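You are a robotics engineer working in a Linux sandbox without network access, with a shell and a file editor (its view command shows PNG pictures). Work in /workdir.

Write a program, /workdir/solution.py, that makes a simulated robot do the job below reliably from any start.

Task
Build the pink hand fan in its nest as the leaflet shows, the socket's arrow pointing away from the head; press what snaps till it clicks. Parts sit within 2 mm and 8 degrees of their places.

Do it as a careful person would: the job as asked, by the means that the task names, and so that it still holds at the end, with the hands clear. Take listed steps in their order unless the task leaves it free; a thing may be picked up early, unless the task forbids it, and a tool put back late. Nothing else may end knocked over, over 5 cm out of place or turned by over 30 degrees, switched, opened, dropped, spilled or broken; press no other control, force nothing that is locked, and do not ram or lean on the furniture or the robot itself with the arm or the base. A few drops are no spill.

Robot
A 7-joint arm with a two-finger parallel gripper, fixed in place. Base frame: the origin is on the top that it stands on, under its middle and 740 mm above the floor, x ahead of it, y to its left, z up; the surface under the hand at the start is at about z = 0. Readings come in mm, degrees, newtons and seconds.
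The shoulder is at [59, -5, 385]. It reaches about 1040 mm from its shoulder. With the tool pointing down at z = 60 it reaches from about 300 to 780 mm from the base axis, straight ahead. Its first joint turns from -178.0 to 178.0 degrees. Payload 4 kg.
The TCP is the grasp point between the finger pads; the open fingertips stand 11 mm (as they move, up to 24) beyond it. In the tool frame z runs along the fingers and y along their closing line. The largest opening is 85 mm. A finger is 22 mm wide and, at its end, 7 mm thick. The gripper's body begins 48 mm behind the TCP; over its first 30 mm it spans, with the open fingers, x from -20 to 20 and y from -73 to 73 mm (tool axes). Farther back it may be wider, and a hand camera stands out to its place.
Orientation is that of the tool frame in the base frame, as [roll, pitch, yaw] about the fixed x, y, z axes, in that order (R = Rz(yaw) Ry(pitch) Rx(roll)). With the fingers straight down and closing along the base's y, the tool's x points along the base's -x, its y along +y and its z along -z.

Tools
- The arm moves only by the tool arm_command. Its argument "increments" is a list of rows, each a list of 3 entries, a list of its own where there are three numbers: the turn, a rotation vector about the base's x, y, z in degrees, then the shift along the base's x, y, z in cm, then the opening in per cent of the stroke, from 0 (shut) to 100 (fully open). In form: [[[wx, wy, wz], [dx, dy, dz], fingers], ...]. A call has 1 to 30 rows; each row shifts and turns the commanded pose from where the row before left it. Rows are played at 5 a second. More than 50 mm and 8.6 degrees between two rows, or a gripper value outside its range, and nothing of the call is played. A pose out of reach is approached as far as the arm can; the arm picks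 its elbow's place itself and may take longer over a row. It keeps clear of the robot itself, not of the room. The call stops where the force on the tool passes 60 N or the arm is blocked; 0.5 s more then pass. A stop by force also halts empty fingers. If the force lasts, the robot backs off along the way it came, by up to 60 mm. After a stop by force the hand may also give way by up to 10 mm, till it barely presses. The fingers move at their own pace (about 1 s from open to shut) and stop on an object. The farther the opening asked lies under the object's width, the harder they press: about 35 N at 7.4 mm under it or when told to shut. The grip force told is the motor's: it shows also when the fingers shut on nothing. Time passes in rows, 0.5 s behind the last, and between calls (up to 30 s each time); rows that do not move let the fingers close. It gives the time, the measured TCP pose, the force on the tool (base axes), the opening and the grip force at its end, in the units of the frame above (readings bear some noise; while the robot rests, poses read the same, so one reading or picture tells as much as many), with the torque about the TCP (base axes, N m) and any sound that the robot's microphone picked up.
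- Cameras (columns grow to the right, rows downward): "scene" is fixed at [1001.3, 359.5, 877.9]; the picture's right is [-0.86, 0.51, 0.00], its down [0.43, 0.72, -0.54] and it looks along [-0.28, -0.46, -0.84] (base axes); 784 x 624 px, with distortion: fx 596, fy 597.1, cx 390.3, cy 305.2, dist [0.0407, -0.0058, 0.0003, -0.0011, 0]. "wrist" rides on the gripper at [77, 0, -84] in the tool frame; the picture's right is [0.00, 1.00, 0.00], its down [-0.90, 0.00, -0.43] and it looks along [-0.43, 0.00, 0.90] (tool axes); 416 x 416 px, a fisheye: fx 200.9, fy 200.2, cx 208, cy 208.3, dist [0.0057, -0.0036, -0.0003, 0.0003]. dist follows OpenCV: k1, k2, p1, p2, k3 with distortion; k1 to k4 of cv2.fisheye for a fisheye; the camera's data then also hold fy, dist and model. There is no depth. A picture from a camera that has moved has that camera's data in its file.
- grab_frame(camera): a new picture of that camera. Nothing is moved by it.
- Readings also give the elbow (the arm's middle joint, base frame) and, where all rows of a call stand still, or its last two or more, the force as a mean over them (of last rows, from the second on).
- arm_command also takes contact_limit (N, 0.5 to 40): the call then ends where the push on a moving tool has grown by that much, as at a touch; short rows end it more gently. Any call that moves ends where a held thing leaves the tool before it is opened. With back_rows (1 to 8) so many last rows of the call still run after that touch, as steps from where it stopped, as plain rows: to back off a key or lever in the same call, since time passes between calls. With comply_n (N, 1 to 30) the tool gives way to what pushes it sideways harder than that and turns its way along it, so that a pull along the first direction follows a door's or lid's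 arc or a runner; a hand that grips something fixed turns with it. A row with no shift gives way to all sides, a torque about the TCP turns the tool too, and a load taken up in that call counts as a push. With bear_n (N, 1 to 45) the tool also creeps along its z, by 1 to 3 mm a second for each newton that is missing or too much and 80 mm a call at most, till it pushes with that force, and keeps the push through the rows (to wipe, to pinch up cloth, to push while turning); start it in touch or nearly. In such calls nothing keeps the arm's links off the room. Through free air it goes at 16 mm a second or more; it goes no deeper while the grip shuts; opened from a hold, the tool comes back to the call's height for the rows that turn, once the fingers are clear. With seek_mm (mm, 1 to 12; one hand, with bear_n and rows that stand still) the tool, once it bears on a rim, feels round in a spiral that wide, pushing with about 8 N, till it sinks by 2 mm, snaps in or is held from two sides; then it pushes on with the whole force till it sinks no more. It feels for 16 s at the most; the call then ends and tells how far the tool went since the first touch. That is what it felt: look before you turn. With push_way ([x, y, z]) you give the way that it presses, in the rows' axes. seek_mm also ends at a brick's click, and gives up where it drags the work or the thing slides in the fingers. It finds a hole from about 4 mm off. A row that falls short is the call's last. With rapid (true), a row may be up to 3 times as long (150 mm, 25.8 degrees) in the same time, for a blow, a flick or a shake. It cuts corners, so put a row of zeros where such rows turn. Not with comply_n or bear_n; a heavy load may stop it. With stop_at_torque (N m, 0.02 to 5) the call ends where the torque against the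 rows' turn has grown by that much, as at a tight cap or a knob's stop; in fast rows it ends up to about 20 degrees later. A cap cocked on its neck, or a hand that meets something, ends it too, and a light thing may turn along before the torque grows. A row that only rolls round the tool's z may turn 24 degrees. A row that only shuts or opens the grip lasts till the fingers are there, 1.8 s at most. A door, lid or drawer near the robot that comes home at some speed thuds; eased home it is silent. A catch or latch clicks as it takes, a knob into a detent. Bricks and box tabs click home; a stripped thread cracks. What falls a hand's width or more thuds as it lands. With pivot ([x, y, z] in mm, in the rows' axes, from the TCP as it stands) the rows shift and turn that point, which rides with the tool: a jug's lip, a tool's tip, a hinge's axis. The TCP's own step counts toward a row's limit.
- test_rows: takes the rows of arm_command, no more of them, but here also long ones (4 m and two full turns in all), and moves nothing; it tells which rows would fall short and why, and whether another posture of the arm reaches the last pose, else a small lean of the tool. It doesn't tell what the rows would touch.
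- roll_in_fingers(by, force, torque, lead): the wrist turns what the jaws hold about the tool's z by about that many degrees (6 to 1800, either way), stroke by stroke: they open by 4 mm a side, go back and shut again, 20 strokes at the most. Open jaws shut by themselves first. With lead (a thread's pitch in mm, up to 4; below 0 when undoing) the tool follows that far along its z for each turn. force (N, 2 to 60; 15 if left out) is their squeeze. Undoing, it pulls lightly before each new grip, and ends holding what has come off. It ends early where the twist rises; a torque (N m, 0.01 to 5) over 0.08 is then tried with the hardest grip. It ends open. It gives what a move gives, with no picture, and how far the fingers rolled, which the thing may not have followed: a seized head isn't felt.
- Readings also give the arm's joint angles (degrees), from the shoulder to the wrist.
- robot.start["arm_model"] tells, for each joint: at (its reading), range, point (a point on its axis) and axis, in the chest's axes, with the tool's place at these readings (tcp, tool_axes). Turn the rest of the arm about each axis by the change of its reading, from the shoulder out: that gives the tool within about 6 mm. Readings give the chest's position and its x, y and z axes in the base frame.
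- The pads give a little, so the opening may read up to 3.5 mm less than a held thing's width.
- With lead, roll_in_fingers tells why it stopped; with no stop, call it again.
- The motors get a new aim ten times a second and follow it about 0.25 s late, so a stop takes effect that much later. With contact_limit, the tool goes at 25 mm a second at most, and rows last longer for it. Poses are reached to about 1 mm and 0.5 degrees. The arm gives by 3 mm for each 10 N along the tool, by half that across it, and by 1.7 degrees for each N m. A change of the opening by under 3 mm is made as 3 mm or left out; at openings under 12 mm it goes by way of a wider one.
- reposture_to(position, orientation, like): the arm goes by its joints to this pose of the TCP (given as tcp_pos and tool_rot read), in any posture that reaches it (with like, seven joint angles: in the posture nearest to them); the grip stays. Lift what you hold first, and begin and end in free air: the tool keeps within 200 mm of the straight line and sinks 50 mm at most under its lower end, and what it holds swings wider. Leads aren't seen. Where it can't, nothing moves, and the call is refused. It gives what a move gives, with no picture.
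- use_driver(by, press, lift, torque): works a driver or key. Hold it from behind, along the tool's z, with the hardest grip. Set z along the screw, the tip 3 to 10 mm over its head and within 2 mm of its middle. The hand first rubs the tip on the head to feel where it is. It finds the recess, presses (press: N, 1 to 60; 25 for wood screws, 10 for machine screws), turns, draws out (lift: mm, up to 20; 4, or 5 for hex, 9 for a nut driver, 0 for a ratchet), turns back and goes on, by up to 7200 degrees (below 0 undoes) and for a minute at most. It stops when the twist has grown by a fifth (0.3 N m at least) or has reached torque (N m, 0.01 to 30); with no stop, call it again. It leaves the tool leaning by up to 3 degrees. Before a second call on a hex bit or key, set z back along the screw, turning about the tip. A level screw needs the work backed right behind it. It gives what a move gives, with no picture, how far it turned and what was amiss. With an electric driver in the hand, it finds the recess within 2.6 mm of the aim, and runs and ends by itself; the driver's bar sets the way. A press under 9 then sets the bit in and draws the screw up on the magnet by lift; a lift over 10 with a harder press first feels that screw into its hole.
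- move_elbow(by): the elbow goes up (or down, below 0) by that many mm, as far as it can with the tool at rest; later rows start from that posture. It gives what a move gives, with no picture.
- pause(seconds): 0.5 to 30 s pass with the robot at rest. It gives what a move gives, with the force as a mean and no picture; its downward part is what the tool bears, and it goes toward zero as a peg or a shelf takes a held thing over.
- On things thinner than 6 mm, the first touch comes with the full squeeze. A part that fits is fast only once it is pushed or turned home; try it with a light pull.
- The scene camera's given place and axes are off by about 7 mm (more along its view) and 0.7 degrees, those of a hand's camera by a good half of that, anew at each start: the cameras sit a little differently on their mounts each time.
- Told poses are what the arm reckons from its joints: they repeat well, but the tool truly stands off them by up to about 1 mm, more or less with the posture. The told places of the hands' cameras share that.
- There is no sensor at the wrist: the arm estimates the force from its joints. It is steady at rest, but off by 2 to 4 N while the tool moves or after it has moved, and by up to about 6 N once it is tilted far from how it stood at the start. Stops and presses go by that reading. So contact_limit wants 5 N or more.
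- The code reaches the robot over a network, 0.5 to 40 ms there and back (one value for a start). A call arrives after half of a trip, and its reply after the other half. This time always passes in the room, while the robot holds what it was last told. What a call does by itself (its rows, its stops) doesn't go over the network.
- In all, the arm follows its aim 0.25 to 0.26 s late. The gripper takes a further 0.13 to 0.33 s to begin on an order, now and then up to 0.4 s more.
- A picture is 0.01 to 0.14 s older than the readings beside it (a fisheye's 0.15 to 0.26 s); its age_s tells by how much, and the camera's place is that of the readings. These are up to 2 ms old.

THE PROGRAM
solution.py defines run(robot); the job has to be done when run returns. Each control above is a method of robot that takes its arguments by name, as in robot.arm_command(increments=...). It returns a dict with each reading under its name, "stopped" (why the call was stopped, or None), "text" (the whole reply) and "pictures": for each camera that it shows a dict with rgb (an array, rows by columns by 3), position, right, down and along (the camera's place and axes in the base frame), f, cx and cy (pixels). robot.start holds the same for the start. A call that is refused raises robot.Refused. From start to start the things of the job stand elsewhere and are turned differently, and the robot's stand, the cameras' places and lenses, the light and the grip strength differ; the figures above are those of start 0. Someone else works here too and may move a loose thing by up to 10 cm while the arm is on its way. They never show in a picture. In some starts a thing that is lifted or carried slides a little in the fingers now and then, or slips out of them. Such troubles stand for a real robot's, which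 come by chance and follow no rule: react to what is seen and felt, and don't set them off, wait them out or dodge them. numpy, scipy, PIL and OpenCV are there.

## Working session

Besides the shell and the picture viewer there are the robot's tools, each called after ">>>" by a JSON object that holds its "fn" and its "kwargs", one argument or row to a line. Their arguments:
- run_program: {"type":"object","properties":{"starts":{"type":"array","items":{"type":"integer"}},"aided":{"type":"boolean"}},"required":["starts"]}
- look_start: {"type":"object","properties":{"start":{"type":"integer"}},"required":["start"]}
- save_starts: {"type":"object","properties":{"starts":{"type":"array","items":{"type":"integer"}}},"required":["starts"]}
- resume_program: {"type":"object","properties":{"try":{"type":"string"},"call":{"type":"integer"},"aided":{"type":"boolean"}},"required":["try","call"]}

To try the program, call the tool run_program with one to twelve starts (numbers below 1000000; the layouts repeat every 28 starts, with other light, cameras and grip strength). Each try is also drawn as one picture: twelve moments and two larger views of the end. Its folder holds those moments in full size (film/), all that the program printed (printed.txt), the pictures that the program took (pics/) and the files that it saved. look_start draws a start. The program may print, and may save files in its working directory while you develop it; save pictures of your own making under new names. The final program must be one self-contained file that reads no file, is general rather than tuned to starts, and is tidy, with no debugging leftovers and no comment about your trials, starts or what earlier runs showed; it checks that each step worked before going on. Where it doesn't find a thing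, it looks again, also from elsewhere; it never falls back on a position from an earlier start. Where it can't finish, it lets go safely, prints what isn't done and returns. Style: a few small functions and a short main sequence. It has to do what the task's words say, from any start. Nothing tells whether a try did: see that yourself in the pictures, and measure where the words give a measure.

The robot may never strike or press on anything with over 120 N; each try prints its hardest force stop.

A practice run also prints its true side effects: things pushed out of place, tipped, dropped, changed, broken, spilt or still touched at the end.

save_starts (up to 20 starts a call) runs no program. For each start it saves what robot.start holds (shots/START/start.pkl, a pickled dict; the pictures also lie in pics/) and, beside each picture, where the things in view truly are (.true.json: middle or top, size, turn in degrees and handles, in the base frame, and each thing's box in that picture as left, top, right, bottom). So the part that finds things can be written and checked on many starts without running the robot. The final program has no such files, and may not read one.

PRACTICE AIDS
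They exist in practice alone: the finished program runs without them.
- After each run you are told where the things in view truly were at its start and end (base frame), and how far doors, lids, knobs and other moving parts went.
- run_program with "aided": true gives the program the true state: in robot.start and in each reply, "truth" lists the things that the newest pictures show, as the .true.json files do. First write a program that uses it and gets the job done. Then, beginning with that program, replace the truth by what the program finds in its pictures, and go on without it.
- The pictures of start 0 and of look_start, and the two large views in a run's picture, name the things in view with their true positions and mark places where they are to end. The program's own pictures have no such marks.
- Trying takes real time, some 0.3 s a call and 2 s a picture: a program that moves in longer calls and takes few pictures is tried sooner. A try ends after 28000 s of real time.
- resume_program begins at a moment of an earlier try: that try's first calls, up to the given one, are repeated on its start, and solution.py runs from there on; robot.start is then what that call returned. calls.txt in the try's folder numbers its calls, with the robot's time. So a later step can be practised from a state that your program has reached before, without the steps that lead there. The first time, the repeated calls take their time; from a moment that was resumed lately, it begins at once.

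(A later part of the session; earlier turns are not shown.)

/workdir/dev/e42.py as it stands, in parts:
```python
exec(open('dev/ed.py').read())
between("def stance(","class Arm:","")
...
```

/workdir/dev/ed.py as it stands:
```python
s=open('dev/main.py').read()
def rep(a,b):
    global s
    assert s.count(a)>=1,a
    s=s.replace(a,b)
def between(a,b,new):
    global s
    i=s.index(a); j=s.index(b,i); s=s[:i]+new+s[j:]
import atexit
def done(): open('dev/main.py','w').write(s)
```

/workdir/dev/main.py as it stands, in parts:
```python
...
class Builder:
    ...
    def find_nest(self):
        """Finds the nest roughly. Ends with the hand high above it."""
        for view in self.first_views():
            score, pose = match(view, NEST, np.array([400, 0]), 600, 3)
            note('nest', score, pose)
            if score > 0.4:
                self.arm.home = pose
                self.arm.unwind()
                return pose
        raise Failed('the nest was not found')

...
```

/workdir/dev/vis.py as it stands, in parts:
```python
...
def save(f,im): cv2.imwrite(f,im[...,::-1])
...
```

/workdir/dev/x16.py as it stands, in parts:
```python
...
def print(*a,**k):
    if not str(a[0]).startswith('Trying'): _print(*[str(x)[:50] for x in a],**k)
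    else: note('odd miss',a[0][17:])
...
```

>>> {"fn": "run_program", "kwargs": {
  "starts": [228,9,17,6,20,25],
  "aided": true
}}

```text
start 228: the program ran to its end; ended at 66 s after 26 calls; force stops 0; side effects: none; picture: runs/085_start228/film.png
truly, at the start (base frame, mm): ribbed handle shell middle [703.0, -137.0, 11.0], turned -173.0 degrees; charging socket block middle [812.0, -123.0, 14.0], turned -173.0 degrees; fan battery cell middle [463.0, -392.0, 9.0], turned 160.0 degrees; switch board middle [667.0, -210.0, 10.0], turned -173.0 degrees; head housing middle [228.0, -192.0, 31.0], turned -156.0 degrees; small motor middle [135.0, -216.0, 19.0], turned -156.0 degrees; front grille middle [291.0, -306.0, 8.0], turned -156.0 degrees; cell clip middle [736.0, -201.0, 11.0], turned -173.0 degrees; button cap middle [806.0, -193.0, 10.0], turned -173.0 degrees; loose impeller middle [173.0, -271.0, 12.0], turned -156.0 degrees; display cap middle [263.0, -247.0, 8.0], turned -156.0 degrees; front ring middle [210.0, -345.0, 9.0], turned -156.0 degrees; handle cover middle [744.0, -266.0, 13.0], turned -173.0 degrees; hand fan leaflet middle [451.0, -531.0, 133.0], turned 179.0 degrees; head parts tray middle [224.0, -265.0, 7.0], turned -156.0 degrees; boxed wrist strap middle [154.0, -566.0, 14.0], turned -180.0 degrees
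truly, at the end (base frame, mm): ribbed handle shell middle [703.0, -137.0, 11.0], turned -173.0 degrees; charging socket block middle [812.0, -123.0, 14.0], turned -173.0 degrees; fan battery cell middle [463.0, -392.0, 9.0], turned 160.0 degrees; switch board middle [667.0, -210.0, 10.0], turned -173.0 degrees; head housing middle [228.0, -192.0, 31.0], turned -156.0 degrees; small motor middle [135.0, -216.0, 19.0], turned -156.0 degrees; front grille middle [291.0, -306.0, 8.0], turned -156.0 degrees; cell clip middle [736.0, -201.0, 11.0], turned -173.0 degrees; button cap middle [806.0, -193.0, 10.0], turned -173.0 degrees; loose impeller middle [173.0, -271.0, 12.0], turned -156.0 degrees; display cap middle [263.0, -247.0, 8.0], turned -156.0 degrees; front ring middle [210.0, -345.0, 9.0], turned -156.0 degrees; handle cover middle [744.0, -266.0, 13.0], turned -173.0 degrees; handle parts tray middle [736.0, -199.0, 7.0], turned -173.0 degrees; hand fan leaflet middle [451.0, -531.0, 133.0], turned 179.0 degrees; head parts tray middle [224.0, -265.0, 7.0], turned -156.0 degrees

start 9: the program ran to its end; ended at 57 s after 24 calls; force stops 0; side effects: none; picture: runs/085_start9/film.png
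truly, at the start (base frame, mm): ribbed handle shell middle [653.0, 274.0, 11.0], turned 136.0 degrees; charging socket block middle [732.0, 198.0, 14.0], turned 136.0 degrees; fan battery cell middle [334.0, 320.0, 9.0], turned 122.0 degrees; switch board middle [573.0, 256.0, 10.0], turned 136.0 degrees; head housing middle [405.0, 642.0, 31.0], turned 122.0 degrees; small motor middle [368.0, 730.0, 19.0], turned 122.0 degrees; front grille middle [302.0, 562.0, 8.0], turned 122.0 degrees; cell clip middle [624.0, 208.0, 11.0], turned 136.0 degrees; button cap middle [674.0, 160.0, 10.0], turned 136.0 degrees; loose impeller middle [319.0, 684.0, 12.0], turned 122.0 degrees; display cap middle [356.0, 598.0, 8.0], turned 122.0 degrees; front ring middle [251.0, 636.0, 9.0], turned 122.0 degrees; handle cover middle [579.0, 161.0, 13.0], turned 136.0 degrees; hand fan leaflet middle [213.0, 193.0, 133.0], turned 132.0 degrees; boxed wrist strap middle [-8.0, 410.0, 14.0], turned 135.0 degrees; boxed wrist strap middle [-43.0, 447.0, 14.0], turned 134.0 degrees
truly, at the end (base frame, mm): ribbed handle shell middle [653.0, 274.0, 11.0], turned 136.0 degrees; charging socket block middle [732.0, 198.0, 14.0], turned 136.0 degrees; fan battery cell middle [334.0, 320.0, 9.0], turned 122.0 degrees; switch board middle [573.0, 256.0, 10.0], turned 136.0 degrees; head housing middle [405.0, 642.0, 31.0], turned 122.0 degrees; small motor middle [368.0, 730.0, 19.0], turned 122.0 degrees; front grille middle [302.0, 562.0, 8.0], turned 122.0 degrees; cell clip middle [624.0, 208.0, 11.0], turned 136.0 degrees; button cap middle [674.0, 160.0, 10.0], turned 136.0 degrees; loose impeller middle [319.0, 684.0, 12.0], turned 122.0 degrees; display cap middle [356.0,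 598.0, 8.0], turned 122.0 degrees; front ring middle [251.0, 636.0, 9.0], turned 122.0 degrees; handle cover middle [579.0, 161.0, 13.0], turned 136.0 degrees; handle parts tray middle [626.0, 210.0, 7.0], turned 136.0 degrees; head parts tray middle [333.0, 635.0, 7.0], turned 122.0 degrees; hand fan leaflet middle [213.0, 193.0, 133.0], turned 132.0 degrees

start 17: the program ran to its end; ended at 55 s after 24 calls; force stops 0; side effects: none; picture: runs/085_start17/film.png
truly, at the start (base frame, mm): ribbed handle shell middle [722.0, -367.0, 11.0], turned 88.0 degrees; charging socket block middle [718.0, -477.0, 14.0], turned 88.0 degrees; fan battery cell middle [578.0, -142.0, 9.0], turned 69.0 degrees; switch board middle [656.0, -319.0, 10.0], turned 88.0 degrees; head housing middle [762.0, 102.0, 31.0], turned 98.0 degrees; small motor middle [763.0, 198.0, 19.0], turned 98.0 degrees; front grille middle [635.0, 71.0, 8.0], turned 98.0 degrees; cell clip middle [653.0, -389.0, 11.0], turned 88.0 degrees; button cap middle [650.0, -459.0, 10.0], turned 88.0 degrees; loose impeller middle [700.0, 176.0, 12.0], turned 98.0 degrees; display cap middle [699.0, 82.0, 8.0], turned 98.0 degrees; front ring middle [619.0, 159.0, 9.0], turned 98.0 degrees; handle cover middle [588.0, -386.0, 13.0], turned 88.0 degrees; boxed wrist strap middle [384.0, 196.0, 14.0], turned 90.0 degrees; hand fan leaflet middle [386.0, -88.0, 133.0], turned 87.0 degrees; boxed wrist strap middle [386.0, 247.0, 14.0], turned 89.0 degrees
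truly, at the end (base frame, mm): ribbed handle shell middle [722.0, -367.0, 11.0], turned 88.0 degrees; charging socket block middle [718.0, -477.0, 14.0], turned 88.0 degrees; fan battery cell middle [578.0, -142.0, 9.0], turned 69.0 degrees; switch board middle [656.0, -319.0, 10.0], turned 88.0 degrees; head housing middle [762.0, 102.0, 31.0], turned 98.0 degrees; small motor middle [763.0, 198.0, 19.0], turned 98.0 degrees; front grille middle [635.0, 71.0, 8.0], turned 98.0 degrees; cell clip middle [653.0, -389.0, 11.0], turned 88.0 degrees; button cap middle [650.0, -459.0, 10.0], turned 88.0 degrees; loose impeller middle [700.0, 176.0, 12.0], turned 98.0 degrees; display cap middle [699.0, 82.0, 8.0], turned 98.0 degrees; front ring middle [619.0, 159.0, 9.0], turned 98.0 degrees; handle cover middle [588.0, -386.0, 13.0], turned 88.0 degrees; handle parts tray middle [656.0, -389.0, 7.0], turned 88.0 degrees; head parts tray middle [693.0, 125.0, 7.0], turned 98.0 degrees; hand fan leaflet middle [386.0, -88.0, 133.0], turned 87.0 degrees

start 6: the program ran to its end; ended at 56 s after 24 calls; force stops 0; side effects: none; picture: runs/085_start6/film.png
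truly, at the start (base frame, mm): ribbed handle shell middle [680.0, -223.0, 11.0], turned 90.0 degrees; charging socket block middle [680.0, -333.0, 14.0], turned 90.0 degrees; fan battery cell middle [562.0, -43.0, 12.0], turned 90.0 degrees; switch board middle [612.0, -178.0, 10.0], turned 90.0 degrees; head housing middle [724.0, 277.0, 31.0], turned 112.0 degrees; small motor middle [703.0, 370.0, 19.0], turned 112.0 degrees; front grille middle [608.0, 217.0, 8.0], turned 112.0 degrees; cell clip middle [612.0, -248.0, 11.0], turned 90.0 degrees; button cap middle [612.0, -318.0, 10.0], turned 90.0 degrees; loose impeller middle [647.0, 334.0, 12.0], turned 112.0 degrees; display cap middle [667.0, 243.0, 8.0], turned 112.0 degrees; front ring middle [572.0, 300.0, 9.0], turned 112.0 degrees; handle cover middle [547.0, -248.0, 13.0], turned 90.0 degrees; hand fan leaflet middle [344.0, -73.0, 133.0], turned 87.0 degrees; handle parts tray middle [615.0, -248.0, 7.0], turned 90.0 degrees
truly, at the end (base frame, mm): ribbed handle shell middle [680.0, -223.0, 11.0], turned 90.0 degrees; charging socket block middle [680.0, -333.0, 14.0], turned 90.0 degrees; fan battery cell middle [562.0, -43.0, 12.0], turned 90.0 degrees; switch board middle [612.0, -178.0, 10.0], turned 90.0 degrees; head housing middle [724.0, 277.0, 31.0], turned 112.0 degrees; small motor middle [703.0, 370.0, 19.0], turned 112.0 degrees; front grille middle [608.0, 217.0, 8.0], turned 112.0 degrees; cell clip middle [612.0, -248.0, 11.0], turned 90.0 degrees; button cap middle [612.0, -318.0, 10.0], turned 90.0 degrees; loose impeller middle [647.0, 334.0, 12.0], turned 112.0 degrees; display cap middle [667.0, 243.0, 8.0], turned 112.0 degrees; front ring middle [572.0, 300.0, 9.0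], turned 112.0 degrees; handle cover middle [547.0, -248.0, 13.0], turned 90.0 degrees; handle parts tray middle [615.0, -248.0, 7.0], turned 90.0 degrees; hand fan leaflet middle [344.0, -73.0, 133.0], turned 87.0 degrees; head parts tray middle [651.0, 283.0, 7.0], turned 112.0 degrees

start 20: the program ran to its end; ended at 55 s after 24 calls; force stops 0; side effects: none; picture: runs/085_start20/film.png
truly, at the start (base frame, mm): ribbed handle shell middle [701.0, -218.0, 11.0], turned 87.0 degrees; charging socket block middle [696.0, -328.0, 14.0], turned 87.0 degrees; fan battery cell middle [541.0, 41.0, 9.0], turned 94.0 degrees; switch board middle [636.0, -169.0, 10.0], turned 87.0 degrees; head housing middle [757.0, 236.0, 31.0], turned 63.0 degrees; small motor middle [813.0, 314.0, 19.0], turned 63.0 degrees; front grille middle [635.0, 284.0, 8.0], turned 63.0 degrees; cell clip middle [632.0, -239.0, 11.0], turned 87.0 degrees; button cap middle [629.0, -309.0, 10.0], turned 87.0 degrees; loose impeller middle [749.0, 332.0, 12.0], turned 63.0 degrees; display cap middle [694.0, 256.0, 8.0], turned 63.0 degrees; front ring middle [673.0, 366.0, 9.0], turned 63.0 degrees; handle cover middle [567.0, -236.0, 13.0], turned 87.0 degrees; boxed wrist strap middle [334.0, 346.0, 14.0], turned 90.0 degrees; boxed wrist strap middle [263.0, 346.0, 14.0], turned 90.0 degrees; boxed wrist strap middle [336.0, 397.0, 14.0], turned 89.0 degrees
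truly, at the end (base frame, mm): ribbed handle shell middle [701.0, -218.0, 11.0], turned 87.0 degrees; charging socket block middle [696.0, -328.0, 14.0], turned 87.0 degrees; fan battery cell middle [541.0, 41.0, 9.0], turned 94.0 degrees; switch board middle [636.0, -169.0, 10.0], turned 87.0 degrees; head housing middle [757.0, 236.0, 31.0], turned 63.0 degrees; small motor middle [813.0, 314.0, 19.0], turned 63.0 degrees; front grille middle [635.0, 284.0, 8.0], turned 63.0 degrees; cell clip middle [632.0, -239.0, 11.0], turned 87.0 degrees; button cap middle [629.0, -309.0, 10.0], turned 87.0 degrees; loose impeller middle [749.0, 332.0, 12.0], turned 63.0 degrees; display cap middle [694.0, 256.0, 8.0], turned 63.0 degrees; front ring middle [673.0, 366.0, 9.0], turned 63.0 degrees; handle cover middle [567.0, -236.0, 13.0], turned 87.0 degrees; handle parts tray middle [635.0, -240.0, 7.0], turned 87.0 degrees; hand fan leaflet middle [337.0, -45.0, 133.0], turned 91.0 degrees; head parts tray middle [714.0, 295.0, 7.0], turned 63.0 degrees

start 25: the program ran to its end; ended at 55 s after 24 calls; force stops 0; side effects: none; picture: runs/085_start25/film.png
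truly, at the start (base frame, mm): ribbed handle shell middle [676.0, -368.0, 11.0], turned 87.0 degrees; charging socket block middle [671.0, -478.0, 14.0], turned 87.0 degrees; fan battery cell middle [512.0, -193.0, 12.0], turned 90.0 degrees; switch board middle [611.0, -319.0, 10.0], turned 87.0 degrees; head housing middle [628.0, 111.0, 31.0], turned 85.0 degrees; small motor middle [650.0, 203.0, 19.0], turned 85.0 degrees; front grille middle [497.0, 109.0, 8.0], turned 85.0 degrees; cell clip middle [607.0, -389.0, 11.0], turned 87.0 degrees; button cap middle [604.0, -459.0, 10.0], turned 87.0 degrees; loose impeller middle [584.0, 196.0, 12.0], turned 85.0 degrees; display cap middle [562.0, 106.0, 8.0], turned 85.0 degrees; front ring middle [502.0, 199.0, 9.0], turned 85.0 degrees; handle cover middle [542.0, -386.0, 13.0], turned 87.0 degrees; hand fan leaflet middle [308.0, -206.0, 133.0], turned 83.0 degrees; handle parts tray middle [610.0, -389.0, 7.0], turned 87.0 degrees; head parts tray middle [566.0, 148.0, 7.0], turned 85.0 degrees
truly, at the end (base frame, mm): ribbed handle shell middle [676.0, -368.0, 11.0], turned 87.0 degrees; charging socket block middle [671.0, -478.0, 14.0], turned 87.0 degrees; fan battery cell middle [512.0, -193.0, 12.0], turned 90.0 degrees; switch board middle [611.0, -319.0, 10.0], turned 87.0 degrees; head housing middle [628.0, 111.0, 31.0], turned 85.0 degrees; small motor middle [650.0, 203.0, 19.0], turned 85.0 degrees; front grille middle [497.0, 109.0, 8.0], turned 85.0 degrees; cell clip middle [607.0, -389.0, 11.0], turned 87.0 degrees; button cap middle [604.0, -459.0, 10.0], turned 87.0 degrees; loose impeller middle [584.0, 196.0, 12.0], turned 85.0 degrees; display cap middle [562.0, 106.0, 8.0],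 turned 85.0 degrees; front ring middle [502.0, 199.0, 9.0], turned 85.0 degrees; handle cover middle [542.0, -386.0, 13.0], turned 87.0 degrees; handle parts tray middle [610.0, -389.0, 7.0], turned 87.0 degrees; hand fan leaflet middle [308.0, -206.0, 133.0], turned 83.0 degrees; head parts tray middle [566.0, 148.0, 7.0], turned 85.0 degrees
```

```bash
cd /workdir && python3 dev/summ.py 085 12 | cut -c1-170; python3 - <<'E'
import glob
from PIL import Image
im=Image.new('RGB',(416*4,416*2))
for r,d in enumerate(('085_start228','085_start9')):
    fs=sorted(glob.glob(f'runs/{d}/pics/*wrist.png')); print(fs[:6])
    for i,f in enumerate(fs[1:5]): im.paste(Image.open(f),(416*i,416*r))
im.save('dev/tmp.png')
E
```

```text
== runs/085_start17 grasps 0 cpu 4 
   0 odd view 0 0.71 [718.0 -168.0 0.00 90.00] [0.00 0.00 0.00] [-14.40 36.40 -52.90 82.60 29.30 75.50 139.7]
   5 odd view 1 0.71 [709.0 -165.0 0.00 90.00] [-0.50 -0.70 -0.40] [-15.10 -15.10 -10.40 133.9 -9.80 31.20 11.50]
   7 odd view 2 0.68 [709.0 -162.0 0.00 90.00] [-1.30 -0.90 0.30] [45.30 -15.40 66.00 130.1 -25.80 44.30 83.30]
   9 odd view 3 0.70 [709.0 -168.0 0.00 90.00] [-0.90 -1.40 -0.50] [-0.50 -3.20 -30.60 127.7 41.20 53.00 -99.80]
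   10 odd view 4 0.71 [718.0 -168.0 0.00 90.00] [-0.90 -1.40 -0.50] [-0.50 -3.20 -30.60 127.7 41.20 53.00 -99.80]
   23 odd nest [714.1 -163.8 0.00 90.17]
== runs/085_start20 grasps 0 cpu 4 
   0 odd view 0 0.56 [691.0 12.00 0.00 90.00] [0.00 0.00 0.00] [41.90 23.90 -8.70 103.5 4.40 52.90 127.5]
   5 odd view 1 0.76 [661.0 -9.00 0.00 90.00] [0.20 -0.40 2.60] [-25.60 -15.70 -18.00 133.6 -15.70 32.40 18.20]
   7 odd view 2 0.75 [658.0 -9.00 0.00 90.00] [2.00 -0.10 1.00] [34.40 -10.90 60.10 130.4 -33.00 47.70 92.00]
   9 odd view 3 0.73 [661.0 -12.00 0.00 90.00] [-0.40 0.50 2.50] [-0.30 -3.20 -30.90 127.8 41.60 53.40 -100.6]
   10 odd view 4 0.55 [691.0 12.00 0.00 90.00] [-0.40 0.50 2.50] [-0.30 -3.20 -30.90 127.8 41.60 53.40 -100.6]
   23 odd nest [665.0 -14.97 0.00 90.24]
== runs/085_start228 grasps 0 cpu 4 
   0 odd view 0 0.18 [934.0 -90.00 0.00 60.00] [0.00 0.00 0.00] [-52.30 31.10 3.90 84.10 -2.20 64.90 -123.5]
   5 odd view 1 0.68 [517.0 -231.0 0.00 180.0] [-0.80 -1.70 -1.40] [-11.10 -15.10 -7.50 134.1 -7.30 30.90 8.90]
   7 odd view 2 0.07 [286.0 111.0 0.00 18.00] [1.70 -3.10 0.50] [49.50 -18.20 67.80 130.5 -22.00 42.40 79.20]
   9 odd view 3 0.83 [517.0 -234.0 0.00 180.0] [-1.40 -3.30 -2.20] [7.50 -3.30 -23.90 128.5 42.50 53.30 -102.0]
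   10 odd view 4 0.18 [934.0 -90.00 0.00 60.00] [-1.40 -3.30 -2.20] [7.50 -3.30 -23.90 128.5 42.50 53.30 -102.0]
   25 odd nest [513.7 -235.2 0.00 180.2]
== runs/085_start25 grasps 0 cpu 4 
   0 odd view 0 0.75 [619.0 -162.0 0.00 90.00] [0.00 0.00 0.00] [6.10 34.70 41.30 90.60 -24.70 64.20 -138.9]
   5 odd view 1 0.80 [613.0 -162.0 0.00 90.00] [-0.20 -2.90 -1.10] [-19.00 -15.50 -13.50 134.0 -11.80 31.50 13.50]
   7 odd view 2 0.41 [619.0 -156.0 0.00 96.00] [0.40 -1.80 -2.10] [40.00 -12.50 63.50 130.0 -29.80 46.40 88.40]
   9 odd view 3 0.77 [610.0 -162.0 0.00 90.00] [-0.40 -3.50 0.00] [-1.90 -3.30 -32.20 127.9 41.60 52.80 -100.7]
   10 odd view 4 0.76 [619.0 -162.0 0.00 90.00] [-0.40 -3.50 0.00] [-1.90 -3.30 -32.20 127.9 41.60 52.80 -100.7]
   23 odd nest [615.5 -163.5 0.00 90.12]
== runs/085_start6 grasps 0 cpu 4 
   0 odd view 0 0.75 [670.0 -12.00 0.00 90.00] [0.00 0.00 0.00] [-46.30 24.90 5.40 105.1 -2.90 50.10 -127.0]
   5 odd view 1 0.77 [664.0 -15.00 0.00 90.00] [-1.00 0.40 0.70] [-18.70 -15.60 -13.50 134.1 -10.90 31.30 12.60]
   7 odd view 2 0.78 [664.0 -15.00 0.00 90.00] [-0.50 0.60 0.30] [43.50 -14.40 65.20 130.3 -27.40 44.80 85.60]
   9 odd view 3 0.75 [664.0 -15.00 0.00 90.00] [2.60 -0.40 0.10] [6.40 -3.10 -24.80 128.0 42.00 53.90 -101.4]
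   10 odd view 4 0.75 [670.0 -12.00 0.00 90.00] [2.60 -0.40 0.10] [6.40 -3.10 -24.80 128.0 42.00 53.90 -101.4]
   23 odd nest [665.3 -12.85 0.00 90.03]
== runs/085_start9 grasps 0 cpu 4 
   0 odd view 0 0.74 [478.0 387.0 0.00 132.0] [0.00 0.00 0.00] [77.20 18.00 -3.40 97.80 1.20 64.20 99.10]
   5 odd view 1 0.47 [481.0 387.0 0.00 132.0] [0.00 0.00 0.10] [-27.80 -15.90 -19.50 133.7 -16.90 32.40 19.50]
   7 odd view 2 0.61 [481.0 390.0 0.00 138.0] [-0.10 -1.90 -0.60] [28.80 -9.10 55.90 130.2 -35.10 48.90 94.60]
   9 odd view 3 0.06 [259.0 -90.00 0.00 318.0] [-0.40 1.30 0.20] [2.10 -3.20 -28.50 127.8 41.60 53.30 -100.6]
   10 odd view 4 0.74 [478.0 387.0 0.00 132.0] [-0.40 1.30 0.20] [2.10 -3.20 -28.50 127.8 41.60 53.30 -100.6]
   23 odd nest [479.3 389.7 0.00 134.8]
['runs/085_start228/pics/000_wrist.png', 'runs/085_start228/pics/006_wrist.png', 'runs/085_start228/pics/009_wrist.png', 'runs/085_start228/pics/012_wrist.png', 'runs/085_start228/pics/019_wrist.png', 'runs/085_start228/pics/022_wrist.png']
['runs/085_start9/pics/000_wrist.png', 'runs/085_start9/pics/007_wrist.png', 'runs/085_start9/pics/010_wrist.png', 'runs/085_start9/pics/013_wrist.png', 'runs/085_start9/pics/021_wrist.png', 'runs/085_start9/pics/024_wrist.png']
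```

View /workdir/dev/tmp.png

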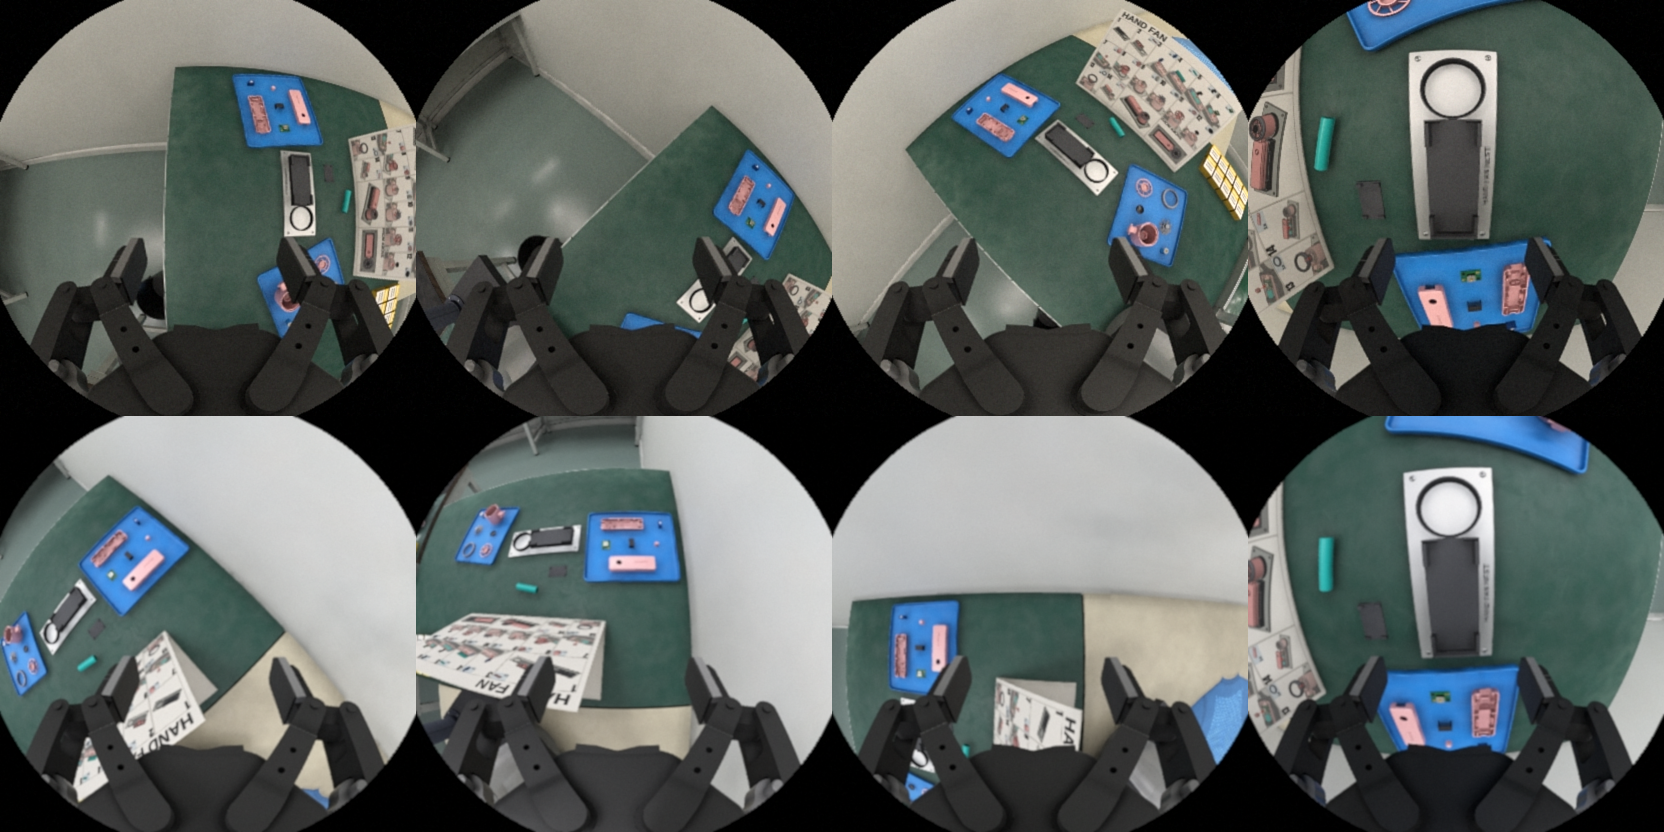

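```bash
cd /workdir && python3 - <<'E'
exec(open('dev/ed.py').read())
rep("""                self.arm.home = pose
""","""                self.arm.home, self.arm.gains = pose, None
""")
done()
E
python3 dev/summ.py 084 16 | cut -c1-150
```

```text
== runs/084_start224 grasps 15 cpu 29 The fan is built.
   153 touch head housing [-0.45 -1.03 7.00]
   158 odd twisted head housing [0.06 0.37 0.60] -1.97
== runs/084_start225 grasps 13 cpu 28 The fan is built.
   141 touch head housing [0.22 -0.86 7.80]
   146 odd twisted head housing [0.22 0.54 -0.30] -2.19
   199 touch front grille [0.69 -2.24 3.50]
   201 odd dabbed front grille [0.00 0.00] [-0.10 0.46 -0.10]
   226 pressed display cap 1.08
   239 touch front ring [0.05 0.26 2.80]
   241 odd dabbed front ring [0.00 0.00] [0.75 -0.14 1.30]
   262 touch handle cover [-0.38 -0.96 7.50]
   263 STOP stopped in row 3: it sank and bears again, or is held from two sides; the commanded pose is now the measured one
   263 odd sought handle cover [0.82 0.64 0.40]
== runs/084_start226 grasps 14 cpu 29 The fan is built.
   231 pressed display cap 1.18
== runs/084_start227 grasps 21 cpu 32 Trying again, as the battery cell was lost on its way.
Trying again, a
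   41 pressed handle shell 1.12
   85 STOP stopped in row 4: the held thing left the tool; the commanded pose is now the measured one
   89 odd nest battery cell 23
   176 touch head housing [0.18 -0.98 7.10]
   203 odd twisted head housing [-0.12 -0.38 0.10] 0.30
   274 STOP stopped in row 4: the held thing left the tool; the commanded pose is now the measured one
   278 odd nest display cap 29
   303 STOP stopped in row 13: the held thing left the tool; the commanded pose is now the measured one
   307 odd nest front ring 8 [130.4 53.29]
   307 odd lies [132.5 56.29 0.00 15.00] [80.73 65.76] 9.50
   312 grasp front ring [4.16 1.52 5.26] 9.20 [2.40 1.50 5.70]
   319 fit front ring 0.51 [564.7 -52.12 0.00 270.1]
   321 fit front ring 0.41 [564.6 -50.53 0.00 270.1]
   321 odd strays front ring [564.7 -50.62 0.00 315.1 60.11 60.10]
   370 touch handle cover [-0.20 -1.23 6.00]
   371 STOP stopped in row 3: it sank and bears again, or is held from two sides; the commanded pose is now the measured one
== runs/084_start228 grasps 0 cpu 4 Not done, as the nest was not found. Still to fit: handle shell, socke

== runs/084_start229 grasps 15 cpu 29 Trying again, as the handle shell stuck above its seat.
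The fan is bui
   36 touch handle shell [0.53 -0.26 6.30]
   37 odd sought handle shell [1.03 -0.36 6.00]
   39 odd sought handle shell [1.73 -0.46 5.50]
   41 odd sought handle shell [1.73 -0.06 5.00]
   41 odd put back handle shell
   50 odd nest handle shell 8
   161 touch button cap [0.22 -0.96 2.40]
   288 touch handle cover [-0.08 -0.29 7.00]
   289 STOP stopped in row 3: it sank and bears again, or is held from two sides; the commanded pose is now the measured one
   289 odd sought handle cover [0.51 0.51 0.50]
== runs/084_start230 grasps 14 cpu 26 The fan is built.
   108 touch switch board [0.03 -2.24 7.00]
== runs/084_start231 grasps 13 cpu 28 The fan is built.

== runs/084_start232 grasps 17 cpu 28 Trying again, as the head housing could not be gripped.
The fan is bui
   37 odd sought handle shell [0.99 0.38 -1.10]
   42 pressed handle shell 1.62
   151 odd grasp head housing [0.21 0.35 0.43] 6.90
   195 odd open 15.50 15.50
   287 touch handle cover [-0.28 -0.63 8.20]
   288 STOP stopped in row 3: it sank and bears again, or is held from two sides; the commanded pose is now the measured one
   288 odd sought handle cover [-0.18 1.67 1.60]
== runs/084_start233 grasps 16 cpu 28 Trying again, as the handle shell stuck above its seat.
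The fan is bui
   36 touch handle shell [0.15 -0.45 4.50]
   37 odd sought handle shell [0.23 -1.09 4.00]
   39 STOP stopped in row 3: it sank and bears again, or is held from two sides; the commanded pose is now the measured one
   39 odd sought handle shell [1.29 -0.73 4.00]
   41 odd sought handle shell [-0.06 -0.66 3.70]
   41 odd put back handle shell
   50 odd nest handle shell 68
   79 touch socket block [-0.86 -0.02 11.10]
   80 STOP stopped in row 3: it sank and bears again, or is held from two sides; the commanded pose is now the measured one
   80 odd sought socket block [0.91 0.63 -0.10]
   165 touch head housing [-0.24 -1.11 7.80]
   170 odd twisted head housing [-0.39 0.44 0.10] -1.83
   222 STOP stopped in row 5: the held thing left the tool; the commanded pose is now the measured one
   306 touch handle cover [-0.21 -0.23 3.60]
   307 odd sought handle cover [1.34 0.63 1.30]
== runs/084_start234 grasps 15 cpu 29 Trying again, as the motor could not be gripped.
The fan is built.
   159 odd grasp motor [0.10 0.49 -0.06] 0.00
   162 fit motor 0.00 [686.6 272.4 0.00 0.00]
   164 fit motor 0.00 [687.3 272.7 0.00 0.00]
   270 touch handle cover [0.46 -1.65 6.20]
   271 odd sought handle cover [1.35 0.16 4.00]
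   273 STOP stopped in row 3: it sank and bears again, or is held from two sides; the commanded pose is now the measured one
   273 odd sought handle cover [1.55 0.86 0.10]
== runs/084_start240 grasps 15 cpu 28 The fan is built.
   41 pressed handle shell 1.02
   276 touch handle cover [0.90 -0.90 7.40]
   277 STOP stopped in row 3: it sank and bears again, or is held from two sides; the commanded pose is now the measured one
   277 odd sought handle cover [0.31 0.50 0.80]
```

```bash
cd /workdir && cp dev/main.py dev/main_v14.py && cat dev/main.py dev/dbg.py > solution.py
```

```text
(no output)
```

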